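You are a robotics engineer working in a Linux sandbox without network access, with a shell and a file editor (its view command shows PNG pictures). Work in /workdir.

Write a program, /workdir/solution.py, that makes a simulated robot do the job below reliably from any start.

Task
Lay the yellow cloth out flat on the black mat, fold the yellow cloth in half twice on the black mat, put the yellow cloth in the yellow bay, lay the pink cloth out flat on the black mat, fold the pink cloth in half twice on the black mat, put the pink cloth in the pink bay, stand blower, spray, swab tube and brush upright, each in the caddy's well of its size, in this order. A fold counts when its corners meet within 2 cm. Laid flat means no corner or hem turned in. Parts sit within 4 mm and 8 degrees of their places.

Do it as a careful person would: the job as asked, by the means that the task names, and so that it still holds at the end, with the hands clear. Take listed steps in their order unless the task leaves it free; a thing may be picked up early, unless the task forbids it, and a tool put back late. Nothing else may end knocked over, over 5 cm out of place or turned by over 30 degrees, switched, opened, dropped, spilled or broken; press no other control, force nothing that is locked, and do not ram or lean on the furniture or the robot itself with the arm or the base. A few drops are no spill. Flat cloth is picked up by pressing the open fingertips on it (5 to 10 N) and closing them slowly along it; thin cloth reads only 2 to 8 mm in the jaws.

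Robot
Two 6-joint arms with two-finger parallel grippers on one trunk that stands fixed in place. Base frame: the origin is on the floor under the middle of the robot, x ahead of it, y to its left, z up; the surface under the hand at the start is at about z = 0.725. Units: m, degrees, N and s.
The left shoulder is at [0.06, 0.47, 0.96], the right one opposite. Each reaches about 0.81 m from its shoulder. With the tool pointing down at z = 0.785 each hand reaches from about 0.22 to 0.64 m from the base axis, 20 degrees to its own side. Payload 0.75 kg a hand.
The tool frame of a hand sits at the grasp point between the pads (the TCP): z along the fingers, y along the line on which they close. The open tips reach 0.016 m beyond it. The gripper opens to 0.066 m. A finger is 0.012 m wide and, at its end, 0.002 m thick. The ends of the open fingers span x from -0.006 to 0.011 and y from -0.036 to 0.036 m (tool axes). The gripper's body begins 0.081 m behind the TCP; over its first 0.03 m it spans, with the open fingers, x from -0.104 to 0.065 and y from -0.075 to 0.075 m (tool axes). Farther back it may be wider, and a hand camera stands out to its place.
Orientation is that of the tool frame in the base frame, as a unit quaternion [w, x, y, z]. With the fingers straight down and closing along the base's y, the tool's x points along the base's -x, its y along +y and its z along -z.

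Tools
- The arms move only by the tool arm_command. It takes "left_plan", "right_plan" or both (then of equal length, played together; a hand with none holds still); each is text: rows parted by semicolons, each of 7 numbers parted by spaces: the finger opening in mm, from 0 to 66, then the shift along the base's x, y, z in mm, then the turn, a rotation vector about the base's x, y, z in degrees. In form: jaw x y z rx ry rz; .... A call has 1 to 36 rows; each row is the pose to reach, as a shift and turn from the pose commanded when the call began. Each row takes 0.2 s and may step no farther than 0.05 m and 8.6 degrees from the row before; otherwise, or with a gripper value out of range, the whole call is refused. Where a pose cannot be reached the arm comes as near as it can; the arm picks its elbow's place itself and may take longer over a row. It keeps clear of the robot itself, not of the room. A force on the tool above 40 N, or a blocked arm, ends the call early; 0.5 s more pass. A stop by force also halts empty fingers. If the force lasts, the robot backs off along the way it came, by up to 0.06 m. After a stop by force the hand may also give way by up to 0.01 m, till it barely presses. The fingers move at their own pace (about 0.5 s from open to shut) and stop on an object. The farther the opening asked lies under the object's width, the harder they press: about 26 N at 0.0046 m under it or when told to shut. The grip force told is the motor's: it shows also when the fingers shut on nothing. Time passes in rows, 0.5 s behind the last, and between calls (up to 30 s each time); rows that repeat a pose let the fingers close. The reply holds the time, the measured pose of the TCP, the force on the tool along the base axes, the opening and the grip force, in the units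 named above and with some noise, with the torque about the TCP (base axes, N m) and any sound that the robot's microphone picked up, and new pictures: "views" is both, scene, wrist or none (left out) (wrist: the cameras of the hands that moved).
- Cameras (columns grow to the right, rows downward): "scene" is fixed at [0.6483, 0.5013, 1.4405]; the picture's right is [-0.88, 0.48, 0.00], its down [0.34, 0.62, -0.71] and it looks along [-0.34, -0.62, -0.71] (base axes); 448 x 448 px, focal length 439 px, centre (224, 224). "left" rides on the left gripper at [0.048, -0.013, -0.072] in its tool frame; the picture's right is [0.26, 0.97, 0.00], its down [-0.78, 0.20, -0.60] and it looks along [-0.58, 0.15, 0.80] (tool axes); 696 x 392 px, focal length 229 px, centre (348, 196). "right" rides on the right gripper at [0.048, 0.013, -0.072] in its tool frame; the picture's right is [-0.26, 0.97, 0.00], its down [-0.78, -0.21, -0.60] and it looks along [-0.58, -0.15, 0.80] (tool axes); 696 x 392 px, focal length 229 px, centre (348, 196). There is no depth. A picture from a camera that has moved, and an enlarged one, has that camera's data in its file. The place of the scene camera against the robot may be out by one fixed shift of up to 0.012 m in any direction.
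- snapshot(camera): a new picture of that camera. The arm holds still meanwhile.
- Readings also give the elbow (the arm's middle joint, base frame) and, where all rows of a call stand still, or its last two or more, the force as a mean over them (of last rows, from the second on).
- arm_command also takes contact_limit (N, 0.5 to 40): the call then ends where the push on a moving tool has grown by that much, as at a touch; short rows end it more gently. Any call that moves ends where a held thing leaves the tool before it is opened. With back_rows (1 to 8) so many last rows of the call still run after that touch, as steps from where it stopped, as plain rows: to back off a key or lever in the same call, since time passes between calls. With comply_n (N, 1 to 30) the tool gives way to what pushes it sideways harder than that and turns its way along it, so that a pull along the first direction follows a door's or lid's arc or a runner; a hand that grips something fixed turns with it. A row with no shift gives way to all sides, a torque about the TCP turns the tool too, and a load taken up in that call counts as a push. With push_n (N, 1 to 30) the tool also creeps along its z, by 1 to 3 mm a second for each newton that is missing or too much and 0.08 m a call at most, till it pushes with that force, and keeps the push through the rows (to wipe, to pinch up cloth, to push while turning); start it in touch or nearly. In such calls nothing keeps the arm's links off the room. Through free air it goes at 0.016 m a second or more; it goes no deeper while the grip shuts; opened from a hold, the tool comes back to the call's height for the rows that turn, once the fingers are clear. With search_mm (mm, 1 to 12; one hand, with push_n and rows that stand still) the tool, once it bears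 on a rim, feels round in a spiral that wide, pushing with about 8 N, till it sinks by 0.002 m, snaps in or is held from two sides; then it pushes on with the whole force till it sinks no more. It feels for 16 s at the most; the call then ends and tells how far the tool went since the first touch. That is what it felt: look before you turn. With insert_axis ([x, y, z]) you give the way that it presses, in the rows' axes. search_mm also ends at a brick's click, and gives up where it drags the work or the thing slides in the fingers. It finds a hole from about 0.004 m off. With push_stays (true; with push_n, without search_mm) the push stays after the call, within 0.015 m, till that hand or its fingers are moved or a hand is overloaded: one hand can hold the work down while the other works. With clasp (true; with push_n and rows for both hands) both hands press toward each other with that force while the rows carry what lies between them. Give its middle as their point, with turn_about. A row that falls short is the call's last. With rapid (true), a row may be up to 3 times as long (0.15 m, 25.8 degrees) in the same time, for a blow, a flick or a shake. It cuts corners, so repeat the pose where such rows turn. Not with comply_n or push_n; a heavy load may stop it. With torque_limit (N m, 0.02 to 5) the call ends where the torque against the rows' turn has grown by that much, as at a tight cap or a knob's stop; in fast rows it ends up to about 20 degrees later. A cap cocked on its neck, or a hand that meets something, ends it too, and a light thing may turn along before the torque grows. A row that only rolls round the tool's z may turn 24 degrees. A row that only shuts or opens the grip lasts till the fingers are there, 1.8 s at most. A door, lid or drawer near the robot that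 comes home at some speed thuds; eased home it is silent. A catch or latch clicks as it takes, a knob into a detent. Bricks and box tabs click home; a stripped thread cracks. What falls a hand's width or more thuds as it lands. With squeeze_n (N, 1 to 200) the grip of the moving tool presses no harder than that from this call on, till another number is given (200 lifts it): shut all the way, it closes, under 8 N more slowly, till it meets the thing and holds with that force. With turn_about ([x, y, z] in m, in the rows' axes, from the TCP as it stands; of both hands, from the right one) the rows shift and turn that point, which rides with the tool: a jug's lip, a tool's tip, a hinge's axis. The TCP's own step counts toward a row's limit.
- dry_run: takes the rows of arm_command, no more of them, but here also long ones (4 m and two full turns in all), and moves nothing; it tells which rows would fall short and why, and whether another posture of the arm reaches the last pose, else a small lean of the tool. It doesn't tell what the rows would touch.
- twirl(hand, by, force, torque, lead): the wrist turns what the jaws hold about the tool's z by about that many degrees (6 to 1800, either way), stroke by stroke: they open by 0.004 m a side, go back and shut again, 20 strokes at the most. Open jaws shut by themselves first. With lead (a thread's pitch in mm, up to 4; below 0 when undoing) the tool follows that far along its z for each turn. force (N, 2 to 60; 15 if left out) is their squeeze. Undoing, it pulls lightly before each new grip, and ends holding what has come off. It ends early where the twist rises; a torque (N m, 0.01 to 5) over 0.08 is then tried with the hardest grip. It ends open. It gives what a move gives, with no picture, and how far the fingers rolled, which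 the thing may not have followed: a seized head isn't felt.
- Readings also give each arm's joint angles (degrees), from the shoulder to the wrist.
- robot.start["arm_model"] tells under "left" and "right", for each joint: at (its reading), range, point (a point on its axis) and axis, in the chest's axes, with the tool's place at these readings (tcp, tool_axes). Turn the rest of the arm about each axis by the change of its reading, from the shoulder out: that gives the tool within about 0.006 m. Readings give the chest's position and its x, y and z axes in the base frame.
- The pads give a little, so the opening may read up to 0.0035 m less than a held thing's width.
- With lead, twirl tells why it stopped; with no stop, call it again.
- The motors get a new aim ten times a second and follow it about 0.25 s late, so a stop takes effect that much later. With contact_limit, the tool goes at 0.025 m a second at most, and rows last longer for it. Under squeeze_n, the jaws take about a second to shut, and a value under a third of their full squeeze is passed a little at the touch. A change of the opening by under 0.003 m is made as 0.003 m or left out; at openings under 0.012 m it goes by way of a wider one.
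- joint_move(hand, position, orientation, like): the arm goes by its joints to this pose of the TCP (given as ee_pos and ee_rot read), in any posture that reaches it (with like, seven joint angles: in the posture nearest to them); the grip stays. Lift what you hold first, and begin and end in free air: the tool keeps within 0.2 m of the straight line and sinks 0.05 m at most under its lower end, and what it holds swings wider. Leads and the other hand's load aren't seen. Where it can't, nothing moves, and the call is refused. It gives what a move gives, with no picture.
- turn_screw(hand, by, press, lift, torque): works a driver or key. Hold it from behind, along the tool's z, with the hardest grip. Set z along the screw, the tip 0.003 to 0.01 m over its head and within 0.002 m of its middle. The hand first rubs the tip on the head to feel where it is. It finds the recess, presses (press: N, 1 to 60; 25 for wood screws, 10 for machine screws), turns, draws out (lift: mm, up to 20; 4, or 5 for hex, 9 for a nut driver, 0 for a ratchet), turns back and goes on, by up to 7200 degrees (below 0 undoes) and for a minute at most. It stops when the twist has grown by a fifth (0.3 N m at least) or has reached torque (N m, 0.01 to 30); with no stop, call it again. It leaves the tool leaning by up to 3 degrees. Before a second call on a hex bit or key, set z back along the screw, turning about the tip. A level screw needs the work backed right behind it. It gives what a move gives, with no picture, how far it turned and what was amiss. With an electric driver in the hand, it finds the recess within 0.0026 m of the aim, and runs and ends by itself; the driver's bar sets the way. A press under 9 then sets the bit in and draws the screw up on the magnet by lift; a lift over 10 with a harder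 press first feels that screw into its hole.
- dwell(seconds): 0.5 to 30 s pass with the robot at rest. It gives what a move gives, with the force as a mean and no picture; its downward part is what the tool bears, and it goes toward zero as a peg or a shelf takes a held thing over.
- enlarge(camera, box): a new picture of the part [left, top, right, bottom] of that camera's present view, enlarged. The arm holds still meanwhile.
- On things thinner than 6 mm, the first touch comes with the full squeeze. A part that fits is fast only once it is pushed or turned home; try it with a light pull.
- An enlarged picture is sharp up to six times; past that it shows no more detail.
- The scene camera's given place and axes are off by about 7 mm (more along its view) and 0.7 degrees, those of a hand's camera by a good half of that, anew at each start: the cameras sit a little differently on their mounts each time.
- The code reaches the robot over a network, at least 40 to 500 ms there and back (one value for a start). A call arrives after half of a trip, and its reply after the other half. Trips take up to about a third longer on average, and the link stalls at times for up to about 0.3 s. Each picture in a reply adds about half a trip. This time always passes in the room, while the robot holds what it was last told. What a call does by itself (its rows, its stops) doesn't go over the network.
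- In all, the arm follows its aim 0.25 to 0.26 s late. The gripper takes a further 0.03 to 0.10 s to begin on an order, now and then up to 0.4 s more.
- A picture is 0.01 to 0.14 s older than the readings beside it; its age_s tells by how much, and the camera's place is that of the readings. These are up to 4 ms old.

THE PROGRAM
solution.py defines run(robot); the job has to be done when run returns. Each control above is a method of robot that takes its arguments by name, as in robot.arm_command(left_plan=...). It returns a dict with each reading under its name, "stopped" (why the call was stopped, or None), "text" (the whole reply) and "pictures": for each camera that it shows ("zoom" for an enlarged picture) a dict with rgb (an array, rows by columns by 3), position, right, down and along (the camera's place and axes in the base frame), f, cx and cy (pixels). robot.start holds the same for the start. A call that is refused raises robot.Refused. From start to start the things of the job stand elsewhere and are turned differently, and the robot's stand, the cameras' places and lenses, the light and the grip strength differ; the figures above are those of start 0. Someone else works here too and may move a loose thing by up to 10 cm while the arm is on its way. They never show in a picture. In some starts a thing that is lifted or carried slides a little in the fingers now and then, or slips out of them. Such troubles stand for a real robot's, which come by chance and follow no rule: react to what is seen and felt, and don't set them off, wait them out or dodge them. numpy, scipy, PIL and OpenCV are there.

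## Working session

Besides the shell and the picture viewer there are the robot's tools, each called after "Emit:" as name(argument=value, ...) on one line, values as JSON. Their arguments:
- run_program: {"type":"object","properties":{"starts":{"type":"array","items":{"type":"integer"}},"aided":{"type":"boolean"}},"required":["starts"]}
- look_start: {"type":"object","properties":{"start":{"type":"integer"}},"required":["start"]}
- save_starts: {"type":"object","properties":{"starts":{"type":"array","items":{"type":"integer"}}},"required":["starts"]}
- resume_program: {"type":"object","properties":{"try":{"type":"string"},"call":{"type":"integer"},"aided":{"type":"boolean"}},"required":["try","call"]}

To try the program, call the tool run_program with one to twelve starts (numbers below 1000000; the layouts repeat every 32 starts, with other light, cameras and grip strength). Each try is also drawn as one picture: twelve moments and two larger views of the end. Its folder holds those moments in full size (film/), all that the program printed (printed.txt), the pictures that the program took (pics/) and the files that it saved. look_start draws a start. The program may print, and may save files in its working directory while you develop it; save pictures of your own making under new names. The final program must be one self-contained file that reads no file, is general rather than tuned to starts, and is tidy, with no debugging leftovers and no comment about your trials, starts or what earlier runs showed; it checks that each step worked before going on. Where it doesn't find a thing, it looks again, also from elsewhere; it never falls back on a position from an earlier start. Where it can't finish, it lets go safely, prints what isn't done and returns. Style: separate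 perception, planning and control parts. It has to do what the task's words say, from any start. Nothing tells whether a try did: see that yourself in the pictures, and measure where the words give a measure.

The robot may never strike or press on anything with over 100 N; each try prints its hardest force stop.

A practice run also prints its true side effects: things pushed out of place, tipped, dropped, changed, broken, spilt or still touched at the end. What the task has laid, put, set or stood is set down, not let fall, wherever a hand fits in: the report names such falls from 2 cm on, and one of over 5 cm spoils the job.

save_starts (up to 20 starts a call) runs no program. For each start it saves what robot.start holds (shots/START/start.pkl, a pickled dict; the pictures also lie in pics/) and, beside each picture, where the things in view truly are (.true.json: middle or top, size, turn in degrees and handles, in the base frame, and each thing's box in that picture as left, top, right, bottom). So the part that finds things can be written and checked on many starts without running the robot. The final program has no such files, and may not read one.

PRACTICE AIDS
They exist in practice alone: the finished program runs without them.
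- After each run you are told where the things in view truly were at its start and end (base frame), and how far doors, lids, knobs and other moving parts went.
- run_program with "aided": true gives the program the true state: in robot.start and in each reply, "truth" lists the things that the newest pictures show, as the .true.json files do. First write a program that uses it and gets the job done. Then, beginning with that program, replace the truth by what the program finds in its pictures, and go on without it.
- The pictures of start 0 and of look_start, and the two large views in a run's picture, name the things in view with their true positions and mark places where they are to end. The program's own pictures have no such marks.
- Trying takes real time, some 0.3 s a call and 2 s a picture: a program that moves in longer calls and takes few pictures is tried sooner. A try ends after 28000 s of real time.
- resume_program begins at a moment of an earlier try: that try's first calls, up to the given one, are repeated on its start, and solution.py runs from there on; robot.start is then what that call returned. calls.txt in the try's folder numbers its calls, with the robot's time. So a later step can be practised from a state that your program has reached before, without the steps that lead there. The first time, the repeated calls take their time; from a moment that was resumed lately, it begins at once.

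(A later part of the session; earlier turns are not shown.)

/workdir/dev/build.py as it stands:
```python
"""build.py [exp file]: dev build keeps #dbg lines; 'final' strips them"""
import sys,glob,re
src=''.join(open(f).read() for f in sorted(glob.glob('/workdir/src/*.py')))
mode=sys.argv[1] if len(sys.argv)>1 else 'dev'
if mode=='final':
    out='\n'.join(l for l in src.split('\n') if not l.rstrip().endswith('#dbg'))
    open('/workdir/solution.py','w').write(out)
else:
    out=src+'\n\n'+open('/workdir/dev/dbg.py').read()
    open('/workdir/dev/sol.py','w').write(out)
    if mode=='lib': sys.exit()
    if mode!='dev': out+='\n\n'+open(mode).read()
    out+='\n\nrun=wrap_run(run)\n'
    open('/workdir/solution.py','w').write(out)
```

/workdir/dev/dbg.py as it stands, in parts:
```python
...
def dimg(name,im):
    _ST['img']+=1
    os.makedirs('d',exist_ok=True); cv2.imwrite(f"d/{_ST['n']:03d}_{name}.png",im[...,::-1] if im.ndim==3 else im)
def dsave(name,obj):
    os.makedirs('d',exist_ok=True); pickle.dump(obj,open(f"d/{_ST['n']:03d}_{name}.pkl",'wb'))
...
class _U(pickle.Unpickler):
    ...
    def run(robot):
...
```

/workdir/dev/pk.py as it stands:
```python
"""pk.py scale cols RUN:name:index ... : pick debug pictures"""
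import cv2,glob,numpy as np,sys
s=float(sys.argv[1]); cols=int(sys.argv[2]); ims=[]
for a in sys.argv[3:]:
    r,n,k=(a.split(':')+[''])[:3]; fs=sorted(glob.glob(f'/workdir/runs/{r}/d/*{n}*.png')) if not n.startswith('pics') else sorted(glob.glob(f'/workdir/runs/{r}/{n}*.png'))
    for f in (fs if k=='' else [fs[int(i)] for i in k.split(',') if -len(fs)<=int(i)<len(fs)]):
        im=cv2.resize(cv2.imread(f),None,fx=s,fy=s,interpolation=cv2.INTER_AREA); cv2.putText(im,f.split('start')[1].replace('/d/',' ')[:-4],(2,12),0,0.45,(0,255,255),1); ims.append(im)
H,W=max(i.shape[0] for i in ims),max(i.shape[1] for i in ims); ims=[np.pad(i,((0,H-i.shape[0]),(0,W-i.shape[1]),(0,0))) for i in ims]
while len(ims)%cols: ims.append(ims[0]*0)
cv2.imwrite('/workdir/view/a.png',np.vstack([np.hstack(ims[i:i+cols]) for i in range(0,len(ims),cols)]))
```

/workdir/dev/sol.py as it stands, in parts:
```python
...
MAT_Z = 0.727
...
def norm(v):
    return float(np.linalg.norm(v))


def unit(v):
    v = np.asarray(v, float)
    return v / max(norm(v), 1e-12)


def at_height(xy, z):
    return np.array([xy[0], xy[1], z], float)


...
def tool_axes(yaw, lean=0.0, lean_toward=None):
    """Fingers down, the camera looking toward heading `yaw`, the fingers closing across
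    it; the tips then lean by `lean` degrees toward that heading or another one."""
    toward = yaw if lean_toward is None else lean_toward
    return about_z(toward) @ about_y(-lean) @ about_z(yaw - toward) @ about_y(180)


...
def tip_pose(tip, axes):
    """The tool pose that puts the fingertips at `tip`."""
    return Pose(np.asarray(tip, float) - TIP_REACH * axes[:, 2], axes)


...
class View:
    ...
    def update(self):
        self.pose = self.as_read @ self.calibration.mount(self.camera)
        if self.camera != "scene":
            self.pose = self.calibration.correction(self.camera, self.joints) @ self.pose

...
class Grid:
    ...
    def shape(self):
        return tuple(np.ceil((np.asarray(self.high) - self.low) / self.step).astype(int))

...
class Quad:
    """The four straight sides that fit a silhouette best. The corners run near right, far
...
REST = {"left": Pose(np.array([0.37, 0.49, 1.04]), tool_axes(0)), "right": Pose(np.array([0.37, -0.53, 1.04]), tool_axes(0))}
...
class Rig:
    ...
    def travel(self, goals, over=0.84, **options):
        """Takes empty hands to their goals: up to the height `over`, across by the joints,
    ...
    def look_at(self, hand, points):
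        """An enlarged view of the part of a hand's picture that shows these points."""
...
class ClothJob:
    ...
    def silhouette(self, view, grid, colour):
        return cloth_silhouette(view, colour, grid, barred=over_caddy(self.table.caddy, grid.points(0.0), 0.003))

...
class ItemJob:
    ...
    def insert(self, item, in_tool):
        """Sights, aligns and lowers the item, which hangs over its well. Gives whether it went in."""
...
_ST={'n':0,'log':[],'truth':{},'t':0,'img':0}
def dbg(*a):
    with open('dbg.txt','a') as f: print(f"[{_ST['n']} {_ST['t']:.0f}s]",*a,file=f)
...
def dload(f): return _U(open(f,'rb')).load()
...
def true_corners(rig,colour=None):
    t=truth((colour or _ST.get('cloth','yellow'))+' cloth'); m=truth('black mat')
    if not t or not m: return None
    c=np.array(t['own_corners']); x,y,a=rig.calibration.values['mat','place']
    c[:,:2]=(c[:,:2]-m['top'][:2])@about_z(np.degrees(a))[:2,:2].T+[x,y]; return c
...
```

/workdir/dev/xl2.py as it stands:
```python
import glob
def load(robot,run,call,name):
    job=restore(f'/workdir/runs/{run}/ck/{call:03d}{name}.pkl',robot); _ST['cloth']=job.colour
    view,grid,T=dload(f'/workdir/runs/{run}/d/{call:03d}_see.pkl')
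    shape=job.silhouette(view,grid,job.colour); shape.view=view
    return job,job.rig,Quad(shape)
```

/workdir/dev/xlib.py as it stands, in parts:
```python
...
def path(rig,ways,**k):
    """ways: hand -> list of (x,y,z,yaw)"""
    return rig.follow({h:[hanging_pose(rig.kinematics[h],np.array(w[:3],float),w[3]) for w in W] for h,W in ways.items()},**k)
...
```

```bash
cd /workdir && python3 dev/build.py lib && ls runs/057_start40[1345]/ck | tr '\n' ' '; python3 - <<'E'
import glob,os,subprocess
a=[]
for s in (401,403,405):
    for ck in sorted(glob.glob(f'/workdir/runs/057_start{s}/ck/*strip.pkl')):
        a.append(f'057_start{s}/d/{os.path.basename(ck)[:3]}_see')
subprocess.run(['python3','dev/crop.py','0.6','3']+a)
E
```

```text
runs/057_start401/ck: 182flat.pkl 198strip.pkl 216packet.pkl 228bay.pkl 398flat.pkl 414strip.pkl 430packet.pkl 445bay.pkl  runs/057_start403/ck: 155flat.pkl 171strip.pkl 191packet.pkl 207bay.pkl 328flat.pkl 345strip.pkl 363packet.pkl 377bay.pkl  runs/057_start404/ck: 175flat.pkl 193strip.pkl 208packet.pkl 222bay.pkl 285flat.pkl 302strip.pkl 321packet.pkl 335bay.pkl  runs/057_start405/ck: 224flat.pkl 244strip.pkl 264packet.pkl 278bay.pkl 393flat.pkl 412strip.pkl 426packet.pkl 439bay.pkl 
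```

View /workdir/view/a.png

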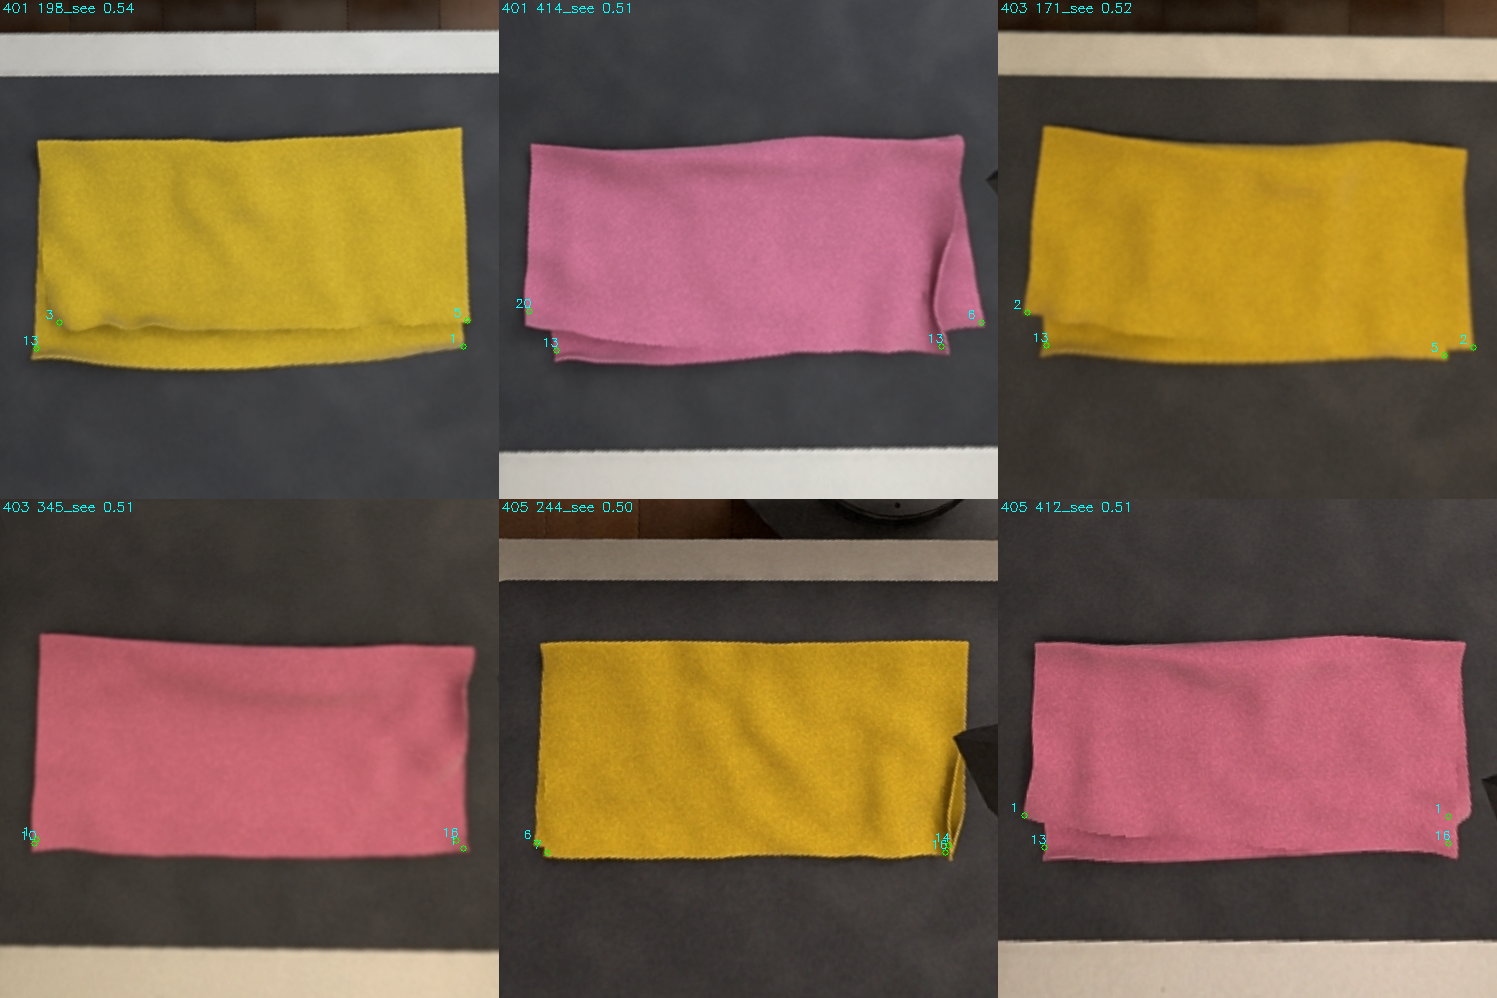

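```bash
cd /workdir && for s in 401 402 403 404 405 409 410; do echo == $s; grep -A7 "fold1" runs/057_start$s/dbg.txt | grep -E "fold1|pressed|closing|shut" | cut -c1-200; done
```

```text
== 401
[182 301s] fold1 {'left': 'yaw -88 lean 4', 'right': 'yaw 92 lean 12'}
[190 314s] pressed {'left': ([447, 13, 729], [0.0, 1.5, 6.6], 39.8), 'right': ([447, -198, 730], [-2.0, -3.0, 8.2], 40.3)}
[191 321s] closing error {'left': ([2.7, -6.3, 2.2], [0.0, 0.0, 0.0]), 'right': ([0.7, 2.3, 3.9], [0.0, 0.0, 0.0])}
[191 321s] shut {'left': ([446, 11, 729], [-0.2, 0.7, 7.6], 2.5), 'right': ([448, -195, 731], [-0.8, -1.4, 6.5], 2.8)}
[398 681s] fold1 {'left': 'yaw -96 lean 12', 'right': 'yaw 84 lean 0'}
[406 694s] pressed {'left': ([454, 4, 731], [-4.9, 5.4, 7.4], 39.8), 'right': ([444, -206, 729], [-3.2, -2.8, 8.3], 40.0)}
[407 702s] closing error {'left': ([0.2, -2.9, 3.5], [0.0, 0.0, 0.0]), 'right': ([4.8, 4.0, 2.1], [0.0, 0.0, 0.0])}
[407 702s] shut {'left': ([456, 3, 730], [-3.2, 2.9, 6.2], 2.5), 'right': ([446, -205, 729], [-0.6, -0.7, 7.8], 2.8)}
== 402
[170 296s] fold1 {'left': 'yaw -88 lean 8', 'right': 'yaw 93 lean 12'}
[178 310s] pressed {'left': ([397, -25, 729], [-3.5, 5.7, 7.8], 39.6), 'right': ([407, -237, 731], [-3.4, -1.7, 6.9], 40.2)}
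[179 318s] closing error {'left': ([1.9, -4.8, 2.5], [0.0, 0.0, 0.0]), 'right': ([2.6, 2.1, 4.4], [0.0, 0.0, 0.0])}
[179 318s] shut {'left': ([397, -28, 730], [-0.8, 1.2, 8.0], 2.8), 'right': ([408, -236, 731], [-3.0, -1.2, 5.3], 2.6)}
[350 620s] fold1 {'left': 'yaw -87 lean 8', 'right': 'yaw 92 lean 0'}
[359 634s] pressed {'left': ([402, -33, 730], [-2.6, 4.7, 8.4], 40.2), 'right': ([407, -245, 730], [-2.6, -2.6, 9.0], 40.0)}
[360 642s] closing error {'left': ([1.0, -7.1, 2.5], [0.0, 0.0, 0.0]), 'right': ([0.8, 2.7, 2.3], [0.0, 0.0, 0.0])}
[360 642s] shut {'left': ([401, -36, 729], [-2.5, 3.3, 7.4], 2.6), 'right': ([407, -244, 729], [-3.5, -2.0, 9.1], 3.2)}
== 403
[155 264s] fold1 {'left': 'yaw -95 lean 12', 'right': 'yaw 85 lean 0'}
[163 277s] pressed {'left': ([453, -2, 728], [-4.6, 5.1, 7.2], 40.3), 'right': ([440, -214, 729], [-4.2, -3.5, 8.8], 40.3)}
[164 285s] closing error {'left': ([7.3, -3.9, 1.1], [0.0, 0.0, 0.0]), 'right': ([4.7, 3.5, 1.9], [0.0, 0.0, 0.0])}
[164 285s] shut {'left': ([456, -4, 728], [-0.2, 0.3, 6.7], 3.3), 'right': ([443, -210, 729], [-1.3, -1.7, 7.0], 2.6)}
[328 576s] fold1 {'left': 'yaw -91 lean 12', 'right': 'yaw 88 lean 0'}
[337 590s] pressed {'left': ([455, 4, 728], [-2.8, 3.4, 7.0], 39.6), 'right': ([453, -210, 729], [-2.4, -2.5, 9.4], 40.3)}
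[338 598s] closing error {'left': ([1.8, -4.6, 1.1], [0.0, 0.0, 0.0]), 'right': ([0.8, 2.0, 1.7], [0.0, 0.0, 0.0])}
[338 598s] shut {'left': ([455, 1, 728], [-1.2, 1.3, 5.7], 2.3), 'right': ([453, -209, 729], [-2.3, -1.8, 8.4], 4.6)}
== 404
[175 289s] fold1 {'left': 'yaw -94 lean 12', 'right': 'yaw 87 lean 0'}
[185 304s] pressed {'left': ([444, -3, 731], [-2.0, 3.2, 7.4], 40.3), 'right': ([438, -213, 728], [-4.1, -1.6, 7.9], 39.7)}
[186 311s] closing error {'left': ([1.4, -6.5, 4.1], [0.0, 0.0, 0.0]), 'right': ([4.4, 3.0, 1.3], [0.0, 0.0, 0.0])}
[186 311s] shut {'left': ([442, -6, 731], [-1.9, 2.1, 6.3], 3.0), 'right': ([441, -212, 728], [-2.0, -1.0, 8.2], 2.9)}
[285 479s] fold1 {'left': 'yaw -93 lean 12', 'right': 'yaw 86 lean 0'}
[294 493s] pressed {'left': ([460, 8, 731], [-3.1, 4.7, 8.1], 40.1), 'right': ([448, -206, 728], [-3.6, -2.8, 9.0], 39.7)}
[295 500s] closing error {'left': ([-0.0, -4.5, 3.8], [0.0, 0.0, 0.0]), 'right': ([0.9, 2.1, 1.1], [0.0, 0.0, 0.0])}
[295 500s] shut {'left': ([459, 5, 731], [-1.6, 2.0, 7.6], 3.0), 'right': ([449, -204, 728], [-2.7, -2.0, 9.3], 2.9)}
== 405
[224 370s] fold1 {'left': 'yaw -92 lean 12', 'right': 'yaw 89 lean 0'}
[232 382s] pressed {'left': ([401, -41, 730], [-4.2, 6.0, 7.9], 40.1), 'right': ([396, -250, 730], [-3.4, -2.9, 8.9], 40.3)}
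[233 390s] closing error {'left': ([0.5, -4.1, 3.0], [0.0, 0.0, 0.0]), 'right': ([3.2, 2.5, 3.1], [0.0, 0.0, 0.0])}
[233 390s] shut {'left': ([402, -43, 730], [-3.0, 3.0, 5.5], 2.6), 'right': ([396, -249, 730], [-1.9, -1.7, 6.3], 2.4)}
[393 652s] fold1 {'left': 'yaw -91 lean 8', 'right': 'yaw 89 lean 0'}
[400 664s] pressed {'left': ([402, -35, 729], [-4.0, 5.8, 8.1], 39.8), 'right': ([405, -252, 730], [-1.4, -0.9, 7.7], 39.8)}
[401 672s] closing error {'left': ([1.9, -5.6, 2.3], [0.0, 0.0, 0.0]), 'right': ([1.4, -0.4, 2.8], [0.0, 0.0, 0.0])}
[401 672s] shut {'left': ([402, -38, 729], [-1.4, 1.7, 7.2], 2.6), 'right': ([407, -251, 730], [-0.2, -0.6, 5.1], 2.6)}
== 409
[292 533s] fold1 {'left': 'yaw -86 lean 8', 'right': 'yaw 93 lean 0'}
[298 545s] pressed {'left': ([411, -30, 729], [-3.4, 5.4, 7.2], 40.2), 'right': ([425, -245, 728], [-3.9, -2.5, 7.8], 39.8)}
[299 553s] closing error {'left': ([0.7, -5.3, 2.1], [0.0, 0.0, 0.0]), 'right': ([2.8, 2.1, 1.3], [0.0, 0.0, 0.0])}
[299 553s] shut {'left': ([409, -33, 729], [-2.7, 3.7, 6.0], 2.7), 'right': ([428, -243, 728], [-1.0, -0.6, 5.2], 2.7)}
[460 832s] fold1 {'left': 'yaw -91 lean 12', 'right': 'yaw 89 lean 0'}
[468 846s] pressed {'left': ([407, -43, 730], [-3.3, 5.7, 6.9], 39.8), 'right': ([411, -255, 728], [-4.0, -3.2, 8.5], 39.8)}
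[469 854s] closing error {'left': ([-0.3, -5.7, 2.9], [0.0, 0.0, 0.0]), 'right': ([2.5, 2.6, 1.3], [0.0, 0.0, 0.0])}
[469 854s] shut {'left': ([407, -46, 730], [-2.1, 3.1, 5.5], 2.2), 'right': ([413, -253, 728], [-1.2, -1.3, 6.7], 2.2)}
== 410
[289 592s] fold1 {'left': 'yaw -91 lean 0', 'right': 'yaw 89 lean 12'}
[298 609s] pressed {'left': ([411, 8, 729], [-3.1, 5.1, 8.7], 40.2), 'right': ([412, -204, 731], [-2.4, -2.6, 8.0], 39.8)}
[299 618s] closing error {'left': ([1.0, -6.7, 2.0], [0.0, 0.0, 0.0]), 'right': ([-0.5, 2.1, 4.1], [0.0, 0.0, 0.0])}
[299 618s] shut {'left': ([410, 5, 729], [-2.3, 2.9, 8.6], 3.1), 'right': ([412, -202, 731], [-0.2, -0.4, 4.9], 3.1)}
[489 1006s] fold1 {'left': 'yaw -95 lean 12', 'right': 'yaw 87 lean 0'}
[496 1020s] pressed {'left': ([410, 4, 731], [-3.3, 5.4, 9.0], 39.8), 'right': ([398, -209, 729], [-2.9, -3.5, 9.0], 39.8)}
[497 1028s] closing error {'left': ([1.4, -6.3, 3.9], [0.0, 0.0, 0.0]), 'right': ([2.4, 3.0, 2.2], [0.0, 0.0, 0.0])}
[497 1028s] shut {'left': ([410, 1, 731], [-2.6, 3.1, 7.6], 2.7), 'right': ([399, -207, 729], [-2.2, -1.9, 6.6], 2.7)}
```

```bash
cd /workdir && cat > dev/t21.py <<'E'
"""pinch place against the first fold's mismatch"""
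import sys,glob,ast; sys.path.insert(0,'/workdir/dev')
from sol import *; from sol import _ST
rows=[]
for r in sys.argv[1:]:
 for d in sorted(glob.glob('/workdir/runs/'+r+'*')):
  cks=sorted(glob.glob(d+'/ck/*.pkl')); L=open(d+'/dbg.txt').read().split('\n')
  for a,b in zip(cks,cks[1:]):
    if not (a.endswith('flat.pkl') and b.endswith('strip.pkl')): continue
    ca,cb=a.split('/')[-1][:3],b.split('/')[-1][:3]
    try:
        job,_,T=dload(a); v,g,T=dload(f'{d}/d/{ca}_see.pkl'); q=Quad(job.silhouette(v,g,job.colour)); _ST['truth'].update(T); c0=true_corners(job.rig,job.colour)
        v,g,T=dload(f'{d}/d/{cb}_see.pkl'); _ST['truth'].update(T); c1=true_corners(job.rig,job.colour)
    except Exception as e: print(d,e); continue
    get=lambda key:[ast.literal_eval(l.split(key+' ')[1]) for l in L if '] '+key+' {' in l and int(ca)<int(l[1:].split()[0])<int(cb)][0]
    P,S=get('pressed'),get('shut')
    idx=[int(np.argmin(np.linalg.norm(c0[:,:2]-k,axis=1))) for k in q.corners]
    for hand,n,f in (('right',0,1),('left',3,2)):
        u=unit(q.corners[f]-q.corners[n]); mid=(q.corners[f]+q.corners[n])/2
        e0=(np.array(P[hand][0][:2])/1000-mid)@u; e1=(np.array(S[hand][0][:2])/1000-mid)@u
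        tn=(c0[idx[n],:2]-q.corners[n])@u; tf=(q.corners[f]-c0[idx[f],:2])@u
        m=(c1[idx[n]]-c1[idx[f]])[0]
        rows.append((m,d.split('/')[-1],job.colour[0],hand[0],norm(q.corners[f]-q.corners[n]),e0,e1,tn,tf,q.blunts[n],q.blunts[f]))
for r in sorted(rows): print('%4.0f'%(1000*r[0]),*r[1:4],' '.join('%5.1f'%(1000*v) for v in r[4:]))
E
python3 dev/t21.py 049 050 057
```

```text
 -17 050_start18 p r 249.7  -0.4   0.6   0.2   4.4   2.3   9.8
 -16 057_start405 p l 257.6   2.1   2.1   0.7   4.8   7.0   2.3
 -15 050_start18 p l 250.0   0.8  -0.2   7.8   3.1   9.5   1.7
 -14 057_start401 p l 260.9  -2.0   0.1   3.4   3.4   4.6   1.4
 -14 057_start409 p l 256.3   0.2   0.2   1.0  -0.8   1.3   0.6
 -14 050_start22 p l 258.5   1.5   1.3   1.0   2.5   5.1   1.0
 -12 050_start19 p l 258.0   2.1   2.0   3.9   7.7  10.3   4.8
 -11 057_start410 p r 254.1   1.6   2.5  -1.7   4.6   2.9   4.4
  -6 057_start405 y r 257.3   2.8   2.8  -0.0   2.3   2.7   2.0
  -6 057_start409 p r 253.6   0.4   2.3   4.3   2.2   5.3   2.9
  -5 057_start404 y l 260.0   3.4   1.6   3.0   3.3   5.3   3.3
  -5 057_start409 y l 255.0   2.2   0.0  -3.1  24.2   6.7   0.6
  -5 057_start402 y r 253.1   1.2   2.3   1.6   8.2   5.6   4.8
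  -5 057_start402 p r 251.8   1.3   1.3  -2.5   2.1   0.8   4.9
  -5 057_start403 y l 261.9   4.6   7.7   5.4   3.8   5.9   2.4
  -4 050_start25 p r 258.8  -0.3   0.7  -2.5   4.8   0.7   3.1
  -4 050_start22 y r 262.6  -0.7   1.3  -0.9   7.5   0.6   5.2
  -4 050_start25 y l 255.3   0.6   1.8  -2.1  -0.1   0.5   1.3
  -4 050_start25 y r 259.2  -0.7   1.2   5.1   3.8   6.0   4.2
  -4 057_start405 y l 256.4   0.0   1.1   0.5   1.5   5.9   8.0
  -4 050_start20 y r 256.4   1.0   4.0  -0.3   6.5   4.4   5.4
  -4 057_start402 y l 263.1   1.6   1.5   0.0   7.8   4.5   5.8
  -3 057_start404 p r 255.8  -0.2   0.7  -0.8   6.1   1.2   2.8
  -2 050_start22 y l 253.5   2.9   3.0   1.0  -2.7   2.5   1.2
  -2 050_start18 y r 258.1  -1.2   0.8  -2.7   4.7   1.7   6.6
  -2 050_start19 p r 259.8   1.7   4.7   0.0   5.7   0.4   0.2
  -2 050_start26 y r 260.7   1.8   1.7   0.9  12.7   3.2   4.5
  -2 050_start20 y l 254.0   1.4   2.3  -2.0   1.9   4.5   0.5
  -2 057_start403 p r 262.2   0.7   0.6   0.4   4.8   0.8   1.2
  -1 050_start23 p r 254.3  -0.3   2.7  -7.1   4.3   0.6   3.7
  -1 050_start26 p r 259.5   0.4   1.4   3.0  14.4   6.9  10.4
  -1 057_start410 p l 257.3   2.1   2.3   0.5   3.5   1.4   0.4
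  -1 057_start404 p l 260.9   0.6  -0.2  -0.1   4.5   2.4   2.3
  -1 057_start410 y l 252.6   2.1   1.2  -1.4   2.9   0.7   3.7
  -1 050_start19 y r 258.3   1.6   1.6   1.9   5.2   6.8   2.8
  -0 050_start18 y l 251.9   1.6   0.7  -2.0   5.7   1.8   2.4
  -0 050_start20 p r 259.9   1.7   2.7  -2.0   3.8   0.6   0.7
   0 050_start23 y l 255.8   3.7   3.9  -0.6   9.2   2.4   6.1
   1 050_start26 y l 258.0   2.8   3.9  -1.6   9.4   1.5   3.6
   1 050_start22 p r 258.9   1.5   3.6  -0.3  11.8   0.4   7.2
   2 050_start25 p l 256.1   2.0   2.3   0.9   8.1   1.1   6.8
   5 057_start403 p l 258.4   1.5   1.5   2.7   7.7   2.4   1.9
   8 050_start23 p l 252.7   1.6   3.5   7.8   6.3   8.8   1.2
  10 050_start20 p l 261.0   1.6  -0.5   0.2  18.1   1.5   6.0
  11 050_start19 y l 257.1   3.3   2.4  -0.5  12.1   1.6  10.9
  12 050_start23 y r 258.6   1.4   4.2  -3.1  10.0   2.4   5.9
  14 057_start402 p l 242.5   1.7   0.5  -2.8   3.9   1.0   2.0
  15 057_start401 y r 246.3  -0.5   0.7  -2.4   7.4   1.9  10.8
  16 057_start404 y r 248.2   1.1   4.0   2.6   6.1   6.8   5.6
  16 057_start401 y l 243.2   3.0   2.0  -0.7   5.8   3.3   3.4
  17 050_start26 p l 244.3   0.5   0.2  -4.1   4.7   3.9   0.7
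  19 057_start410 y r 254.8  -0.8  -0.8  -1.5  11.3   1.2   8.8
  19 057_start405 p r 256.1  -0.2   1.8   0.5   7.6   2.8   5.3
  20 057_start403 y r 249.6   1.6   4.2  -3.3   4.1   1.1   4.7
  24 057_start401 p r 250.2   2.1   4.0   4.3  16.7   5.8   5.5
  28 057_start409 y r 264.2  -0.0   3.1  -3.3  13.3   1.6   4.0
```

```bash
cd /workdir && python3 dev/crop.py 0.6 3 057_start401/d/182_see 057_start402/d/350_see 057_start403/d/155_see 057_start404/d/175_see 057_start410/d/289_see 057_start405/d/393_see
```

```text
(no output)
```

View /workdir/view/a.png

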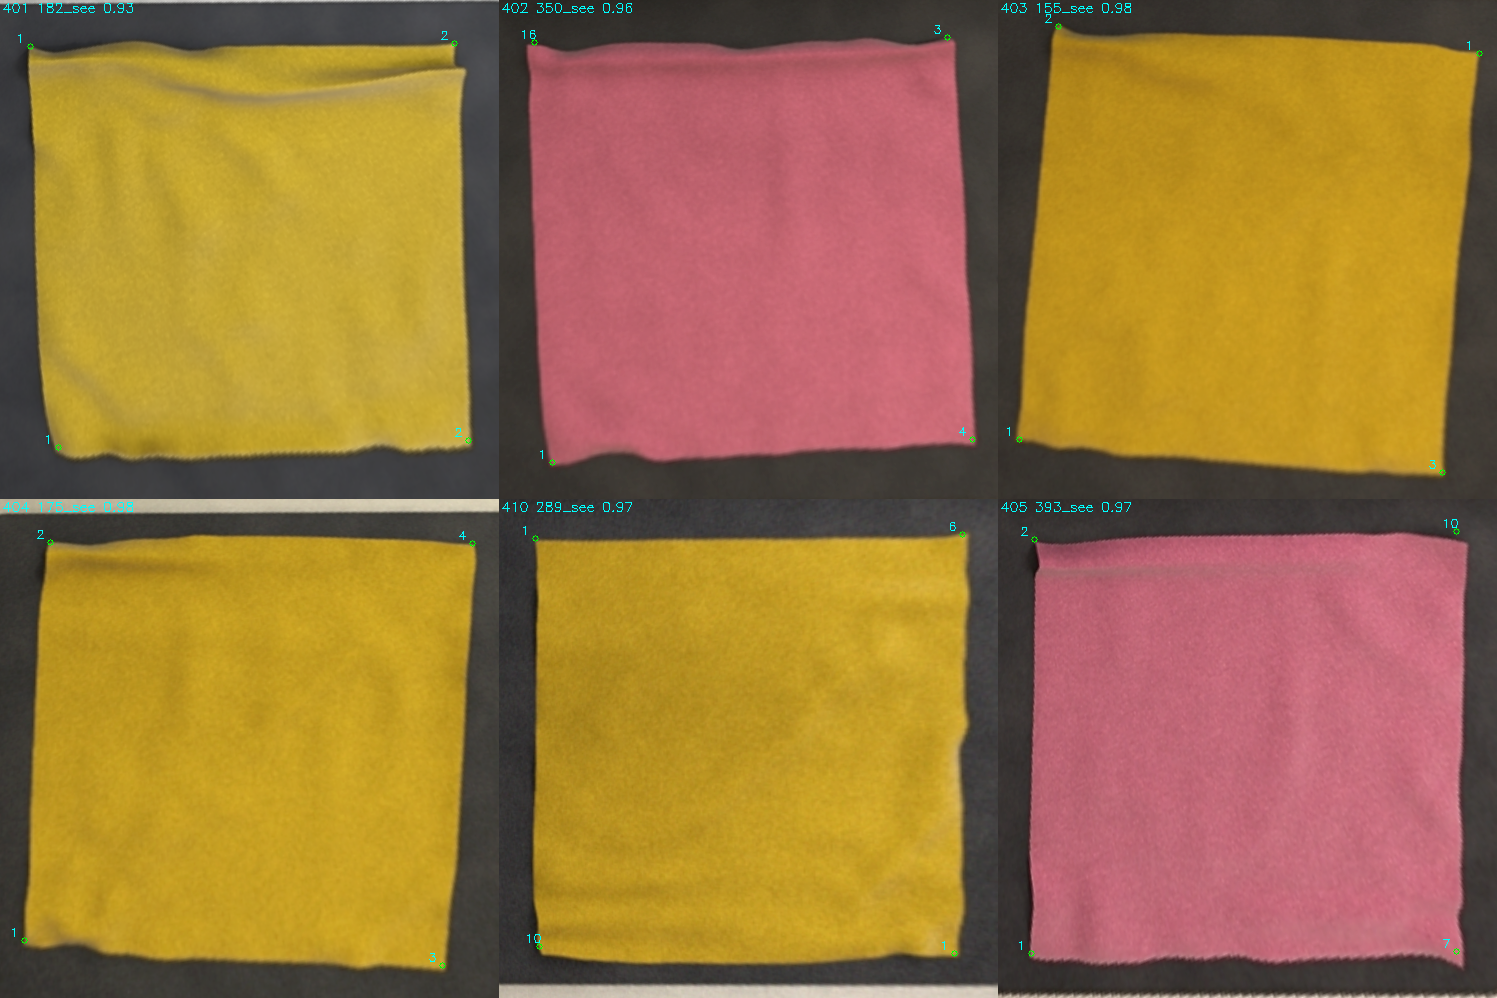

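```bash
cd /workdir && cat src/a_geometry.py | sed -n 1,200p; sed -n 1,140p src/b_perception.py
```

```text
"""Lays out, folds and stows two cloths, then stands four tools in the caddy's wells.

Parts: geometry and kinematics, perception, planning, control, and the job itself.
All places are in the base frame (m), corrected by a calibration that the program
makes at the start from the outlines of the mat and the bays.
"""
import itertools
import re
from dataclasses import dataclass, field, replace

import cv2
import numpy as np
from scipy import ndimage
from scipy.optimize import least_squares
from scipy.spatial.transform import Rotation

HANDS = ("left", "right")

# Sizes of the things of the job.
TABLE_Z = 0.725
MAT_Z = 0.727
MAT_SIZE = np.array([0.3085, 0.3285])
CLOTH_Z = 0.729
BAY_Z = 0.7295
BAY_PITCH = 0.168
BAY_FRAME_INSIDE = 0.135
CADDY_BOX = np.array([[-0.17, -0.138], [0.17, 0.086]])
CADDY_TOP = 0.753
CLOTH_SIDE = 0.254

# Sizes of the gripper.
TIP_REACH = 0.016
FULL_OPEN = 66.0
# The hand as balls (x, y, z in the tool frame, radius).
HAND_BALLS = np.array([(0, 0, -0.01, 0.03), (0, -0.025, -0.055, 0.03), (0, 0.025, -0.055, 0.03), (0, -0.05, -0.1, 0.035),
                       (0, 0.05, -0.1, 0.035), (-0.075, 0, -0.105, 0.038), (-0.03, 0, -0.11, 0.04), (0.04, 0, -0.09, 0.03),
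                       (0, 0, -0.15, 0.045), (0, 0, -0.21, 0.045)])


# --------------------------------------------------------------------------------------
# Geometry and kinematics
# --------------------------------------------------------------------------------------
UP = np.array([0.0, 0.0, 1.0])


def norm(v):
    return float(np.linalg.norm(v))


def unit(v):
    v = np.asarray(v, float)
    return v / max(norm(v), 1e-12)


def at_height(xy, z):
    return np.array([xy[0], xy[1], z], float)


def heading(v):
    return float(np.degrees(np.arctan2(v[1], v[0])))


def direction(degrees):
    return np.array([np.cos(np.radians(degrees)), np.sin(np.radians(degrees))])


def left_of(v):
    return np.array([-v[1], v[0]])


def wrap(degrees, period=360.0):
    return (degrees + period / 2) % period - period / 2


def turn(vector):
    """Rotation matrix of a rotation vector in radians."""
    return cv2.Rodrigues(np.asarray(vector, float))[0]


def turn_vector(matrix):
    return Rotation.from_matrix(matrix).as_rotvec()


def about_z(degrees):
    return turn([0, 0, np.radians(degrees)])


def about_y(degrees):
    return turn([0, np.radians(degrees), 0])


def tool_axes(yaw, lean=0.0, lean_toward=None):
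    """Fingers down, the camera looking toward heading `yaw`, the fingers closing across
    it; the tips then lean by `lean` degrees toward that heading or another one."""
    toward = yaw if lean_toward is None else lean_toward
    return about_z(toward) @ about_y(-lean) @ about_z(yaw - toward) @ about_y(180)


@dataclass
class Pose:
    p: np.ndarray
    R: np.ndarray

    def __matmul__(self, other):
        return Pose(self.p + self.R @ other.p, self.R @ other.R)

    def inverse(self):
        return Pose(-self.R.T @ self.p, self.R.T)

    def apply(self, points):
        return np.asarray(points) @ self.R.T + self.p

    def shifted(self, shift):
        return Pose(self.p + shift, self.R)

    def toward(self, other, share):
        spin = turn_vector(other.R @ self.R.T)
        return Pose(self.p + share * (other.p - self.p), turn(share * spin) @ self.R)

    def angle_to(self, other):
        return float(np.degrees(norm(turn_vector(other.R @ self.R.T))))

    @property
    def tip(self):
        return self.p + TIP_REACH * self.R[:, 2]


def tip_pose(tip, axes):
    """The tool pose that puts the fingertips at `tip`."""
    return Pose(np.asarray(tip, float) - TIP_REACH * axes[:, 2], axes)


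def flat_pose(x, y, yaw):
    """A frame that lies in the table's plane (yaw in radians)."""
    return Pose(np.array([x, y, 0.0]), turn([0, 0, yaw]))


class Kinematics:
    """One arm: a base turn, a shoulder and an elbow in one plane, and a spherical wrist."""

    MOVING = [0, 1, 3, 4, 5, 6]

    def __init__(self, model, chest):
        at = np.radians(model["at"])[self.MOVING]
        points = np.array(model["point"])[self.MOVING] + chest
        self.limits = np.radians(model["range"])[self.MOVING]
        self.shoulder, elbow, wrist = points[1], points[2], points[4]
        self.upper, self.fore = norm(elbow - self.shoulder), norm(wrist - elbow)
        self.hand = norm(np.array(model["tcp"]) + chest - wrist)
        self.bend = np.arccos(unit(elbow - self.shoulder)[2]) - at[1]
        self.sense = np.sign(model["axis"][0][2])

    def forward(self, q):
        base = turn([0, 0, self.sense * q[0]])
        fore = base @ turn([0, q[1] + q[2], 0])
        axes = fore @ turn([0, 0, self.sense * q[3]]) @ turn([0, q[4], 0]) @ turn([0, 0, self.sense * q[5]])
        upper = base @ [np.sin(q[1] + self.bend), 0, np.cos(q[1] + self.bend)]
        return Pose(self.shoulder + self.upper * upper + self.fore * fore[:, 2] + self.hand * axes[:, 2], axes)

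    def inverse(self, pose):
        """Joint angles with the elbow up and the wrist bent down, and the length that the arm has to spare."""
        reach = pose.p - self.hand * pose.R[:, 2] - self.shoulder
        span, swing = norm(reach), np.arctan2(reach[1], reach[0])
        inner = np.arccos(np.clip((self.upper ** 2 + span ** 2 - self.fore ** 2) / (2 * self.upper * span), -1, 1))
        outer = np.arccos(np.clip((self.fore ** 2 + span ** 2 - self.upper ** 2) / (2 * self.fore * span), -1, 1))
        slope = np.arccos(reach[2] / span)
        wrist = (turn([0, 0, swing]) @ turn([0, slope + outer, 0])).T @ pose.R
        roll = np.arctan2(wrist[1, 2], wrist[0, 2])
        pitch = np.arccos(np.clip(wrist[2, 2], -1, 1))
        spin = np.arctan2(wrist[2, 1], -wrist[2, 0])
        shoulder = slope - inner - self.bend
        q = np.array([self.sense * swing, shoulder, slope + outer - shoulder, self.sense * roll, pitch, self.sense * spin])
        lowest = min(slope, self.limits[1, 1] + self.bend)
        elbow = self.upper * np.array([np.sin(lowest), np.cos(lowest)])
        return q, self.fore - norm(np.array([np.hypot(*reach[:2]), reach[2]]) - elbow)

    def reaches(self, pose, spare=0.012):
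        """Whether the pose is in reach, away from the joints' ends, the trunk and a straight wrist."""
        q, left_over = self.inverse(pose)
        margin = np.radians([5, 0, 5, 45, 5, 12])
        inside = np.all(q >= self.limits[:, 0] + margin) and np.all(q <= self.limits[:, 1] - margin)
        return bool(left_over >= spare and inside and self.off_trunk(pose) > 0 and q[4] > np.radians(12))

    def off_trunk(self, pose):
        """How much nearer to the trunk and the beam before it the hand and the wrist could come."""
        x, y, z = pose.apply(HAND_BALLS[:, :3]).T
        ahead = np.where((z < 0.9) & (np.abs(y) < 0.35), x - 0.17, np.hypot(x, y) - 0.13)
        return min(norm((pose.p - self.hand * pose.R[:, 2])[:2]) - 0.235, (ahead - HAND_BALLS[:, 3]).min())


# --------------------------------------------------------------------------------------
# Perception: cameras and calibration
# --------------------------------------------------------------------------------------
class Calibration:
    """What is amiss in the readings: for each arm its joints' zeros, its stand and its
    camera's mount; for the scene camera its mount; and the places of mat and caddy."""

    SPREAD = {"joints": np.radians([1.5, 1, 1, 3, 2, 2]), "stand": [0.002] * 3,
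              "mount": [0.005] * 3 + [0.007] * 3, "scene": [0.012] * 3 + [0.015] * 3, "place": [0.2, 0.2, 0.5]}

    def __init__(self, kinematics, start):
        self.kinematics = kinematics
        self.in_tool = {hand: read_pose(start, hand).inverse() @ camera_pose(start["pictures"][hand]) for hand in HANDS}
        self.forget()

    def forget(self):
        self.values = {(hand, part): np.zeros(len(self.SPREAD[part]))
                       for hand in HANDS for part in ("joints", "stand", "mount")}
        self.values["scene", "scene"] = np.zeros(6)

    def correction(self, hand, q):
        """The motion that takes a pose as read at these joint angles to the true one."""
        arm = self.kinematics[hand]
        true = arm.forward(q + self.values[hand, "joints"]).shifted(self.values[hand, "stand"])
        return true @ arm.forward(q).inverse()

    def as_read(self, hand, pose):
        """The pose that the arm reads when its tool is truly at `pose`."""
        q, _ = self.kinematics[hand].inverse(pose.shifted(-self.values[hand, "stand"]))
        return self.correction(hand, q - self.values[hand, "joints"]).inverse() @ pose

    def mount(self, camera):
        error = self.values[camera, "scene" if camera == "scene" else "mount"]
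        return Pose(error[:3], turn(error[3:]))

    def camera_in_tool(self, hand):
        return self.in_tool[hand] @ self.mount(hand)

    def place(self, thing):
        return flat_pose(*self.values[thing, "place"])


class View:
    """A picture with its camera's calibrated pose (x right, y down, z along the view)."""

    def __init__(self, picture, camera, calibration, reading):
        self.rgb, self.camera, self.calibration = picture["rgb"], camera, calibration
        self.f, self.centre = picture["f"], np.array([picture["cx"], picture["cy"]]) - 0.5
        self.as_read = camera_pose(picture)
        if camera != "scene":
            self.joints, self.opening = joint_angles(reading, camera), reading[camera + "_width"]
        self.update()

    def update(self):
        self.pose = self.as_read @ self.calibration.mount(self.camera)
        if self.camera != "scene":
            self.pose = self.calibration.correction(self.camera, self.joints) @ self.pose

    def project(self, points, pose=None):
        """Pixels and depths of points."""
        pose = pose or self.pose
        local = (np.asarray(points) - pose.p) @ pose.R
        return self.centre + self.f * local[..., :2] / np.maximum(local[..., 2:], 1e-3), local[..., 2]

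    def rays(self, pixels):
        flat = (np.asarray(pixels, float) - self.centre) / self.f
        return np.concatenate([flat, np.ones_like(flat[..., :1])], axis=-1) @ self.pose.R.T

    def on_level(self, pixels, z):
        rays = self.rays(pixels)
        return self.pose.p + rays * (z - self.pose.p[2]) / np.minimum(rays[..., 2:], -1e-3)

    def free(self, margin=4):
        """Mask of the pixels that the hand's own fingers do not cover."""
        covered = np.zeros(self.rgb.shape[:2], np.uint8)
        if self.camera != "scene":
            camera = self.calibration.camera_in_tool(self.camera)
            for side in (-1, 1):
                for section in zip(FINGER_SECTIONS, FINGER_SECTIONS[1:]):
                    corners = np.array([(x, side * (self.opening / 2 + y), z) for z, xs, ys in section
                                        for x in xs for y in ys])
                    shares = np.linspace(0, 1, 9)[:, None, None, None]
                    pixels, depth = self.project((corners[:, None] * shares + corners * (1 - shares)).reshape(-1, 3), camera)
                    if (depth > 0.004).any():
                        cv2.fillConvexPoly(covered, cv2.convexHull(pixels[depth > 0.004].astype(np.int32)), 1)
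            covered = cv2.dilate(covered, cv2.getStructuringElement(cv2.MORPH_ELLIPSE, (2 * margin + 1,) * 2))
        return covered == 0


# Cross-sections of a finger: z, the span in x and the span outward from its pad (tool axes).
FINGER_SECTIONS = [(0.0165, (-0.0065, 0.0065), (0.0, 0.003)), (-0.042, (-0.020, 0.019), (0.0, 0.022)),
                   (-0.048, (-0.03, 0.026), (0.0, 0.024)), (-0.060, (-0.04, 0.033), (0.0, 0.024)),
                   (-0.081, (-0.06, 0.033), (0.0, 0.024))]


def joint_angles(reading, hand):
    return np.radians(reading[hand + "_joint angles"])[Kinematics.MOVING]


def camera_pose(picture):
    axes = np.stack([picture["right"], picture["down"], picture["along"]], axis=1)
    return Pose(np.array(picture["position"], float), Rotation.from_matrix(axes).as_matrix())


def read_pose(reading, hand):
    w, x, y, z = reading[hand + "_ee_rot"]
    return Pose(np.array(reading[hand + "_ee_pos"], float), Rotation.from_quat([x, y, z, w]).as_matrix())


@dataclass
class Grid:
    """A plan of part of the table: rows run along the base's x, columns along its y."""

    low: np.ndarray
    high: np.ndarray
    step: float

    @property
    def shape(self):
        return tuple(np.ceil((np.asarray(self.high) - self.low) / self.step).astype(int))

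    def places(self, cells):
        return self.low + np.asarray(cells, float) * self.step

    def cells(self, places):
        return (np.asarray(places)[..., :2] - self.low) / self.step

    def points(self, z):
        flat = self.places(np.moveaxis(np.indices(self.shape), 0, -1))
        return np.concatenate([flat, np.broadcast_to(z, self.shape)[..., None]], axis=-1)

    def sample(self, view, image, z, usable=None):
        """An image of the view as it would look from above, and where it is known."""
        pixels, depth = view.project(self.points(z))
        pixels = pixels.astype(np.float32)
        usable = view.free() if usable is None else usable
        known = cv2.remap(usable.astype(np.uint8), pixels, None, cv2.INTER_NEAREST) > 0
        return cv2.remap(image, pixels, None, cv2.INTER_LINEAR, borderMode=cv2.BORDER_REPLICATE), known & (depth > 0.02)
```

```bash
cd /workdir && cat >> dev/xl2.py <<'E'
def graze(rig,targets,name,hand='right',eye=None,yaw=90,half=0.04):
    """low views of places, from the right of the mat"""
    mid=np.mean(targets,axis=0); eye=at_height([mid[0],min(t[1] for t in targets)-0.17],0.775) if eye is None else eye
    rig.travel({**REST,hand:tip_pose(eye,tool_axes(yaw,20))},over=0.85,jaws={hand:66.0},pause=2)
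    for k,t in enumerate(targets):
        v=rig.look_at(hand,at_height(t,MAT_Z)+np.array(list(itertools.product((-half,half),(-.02,half),(0,0.015)))))
        dsave(f'{name}{k}',v); im=np.clip(v.rgb*(220/np.percentile(v.rgb.max(2),95)),0,255).astype(np.uint8)
        dimg(f'{name}{k}',cv2.resize(im,(500,int(500*im.shape[0]/im.shape[1])),interpolation=cv2.INTER_AREA))
E
cat > dev/x29.py <<'E'
exec(open('/workdir/dev/xl2.py').read())
def run(robot):
    job,rig,sheet=load(robot,'057_start403',155,'flat')
    c=sheet.corners
    graze(rig,[c[0]+[0.02,0]],'n'); graze(rig,[c[1]-[0.02,0]],'f')
    for k in (3,2):
        v=rig.look_at('right',at_height(c[k],MAT_Z)+np.array(list(itertools.product((-.07,.07),(-.1,.03),(0,0.015))))); dimg('left%d'%k,np.clip(v.rgb*1.4,0,255).astype(np.uint8))
E
python3 dev/build.py dev/x29.py
```

```text
(no output)
```

Emit:
resume_program(try="057_start403", call=155, aided=true)

```text
start 403: the program ran to its end; ended at 272 s after 6 calls; force stops 0; side effects: none; picture: runs/058_start403/film.png
truly, at the start (base frame, m): yellow cloth middle [0.483, 0.14, 0.74], its own corners [[0.381, 0.099, 0.726], [0.451, 0.147, 0.726], [0.557, 0.076, 0.727], [0.478, 0.23, 0.727]], 29% lying open; black mat top [0.45, -0.1, 0.727], turned -90.0 degrees; yellow bay top [0.396, -0.37, 0.729], turned -90.0 degrees; pink cloth middle [0.42, 0.263, 0.741], its own corners [[0.429, 0.337, 0.726], [0.504, 0.282, 0.726], [0.403, 0.32, 0.729], [0.329, 0.294, 0.726]], 27% lying open; pink bay top [0.564, -0.37, 0.729], turned -90.0 degrees; air blower middle [0.517, -0.611, 0.777], turned -146.0 degrees; screen spray middle [0.415, -0.595, 0.777], turned 68.0 degrees; swab tube middle [0.66, -0.566, 0.764], turned -39.0 degrees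; dusting brush middle [0.524, -0.548, 0.769], turned -63.0 degrees; cleaning caddy middle [0.48, -0.396, 0.739], turned -90.0 degrees
truly, at the end (base frame, m): yellow cloth middle [0.446, -0.105, 0.729], its own corners [[0.563, -0.241, 0.728], [0.58, 0.013, 0.73], [0.328, 0.032, 0.728], [0.315, -0.221, 0.729]], 98% lying open; black mat top [0.45, -0.1, 0.727], turned -90.0 degrees; yellow bay top [0.396, -0.37, 0.729], turned -90.0 degrees; pink cloth middle [0.42, 0.263, 0.741], its own corners [[0.429, 0.337, 0.726], [0.504, 0.282, 0.726], [0.403, 0.32, 0.729], [0.329, 0.294, 0.726]], 27% lying open; pink bay top [0.564, -0.37, 0.729], turned -90.0 degrees; air blower middle [0.517, -0.611, 0.777], turned -146.0 degrees; screen spray middle [0.415, -0.595, 0.777], turned 68.0 degrees; swab tube middle [0.66, -0.566, 0.764], turned -39.0 degrees; dusting brush middle [0.524, -0.548, 0.769], turned -63.0 degrees; cleaning caddy middle [0.48, -0.396, 0.739], turned -90.0 degrees; array drive middle [0.365, 0.473, 0.783], turned -90.0 degrees; array drive middle [0.365, 0.501, 0.783], turned -90.0 degrees; array drive middle [0.365, 0.529, 0.783], turned -90.0 degrees; array drive middle [0.365, 0.557, 0.783], turned -90.0 degrees; drive rack middle [0.365, 0.515, 0.74], turned -90.0 degrees; memory module middle [0.484, 0.541, 0.748], turned -90.0 degrees
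```

```bash
cd /workdir && python3 dev/pk.py 1 2 058_start403:n0 058_start403:f0 058_start403:left
```

```text
(no output)
```

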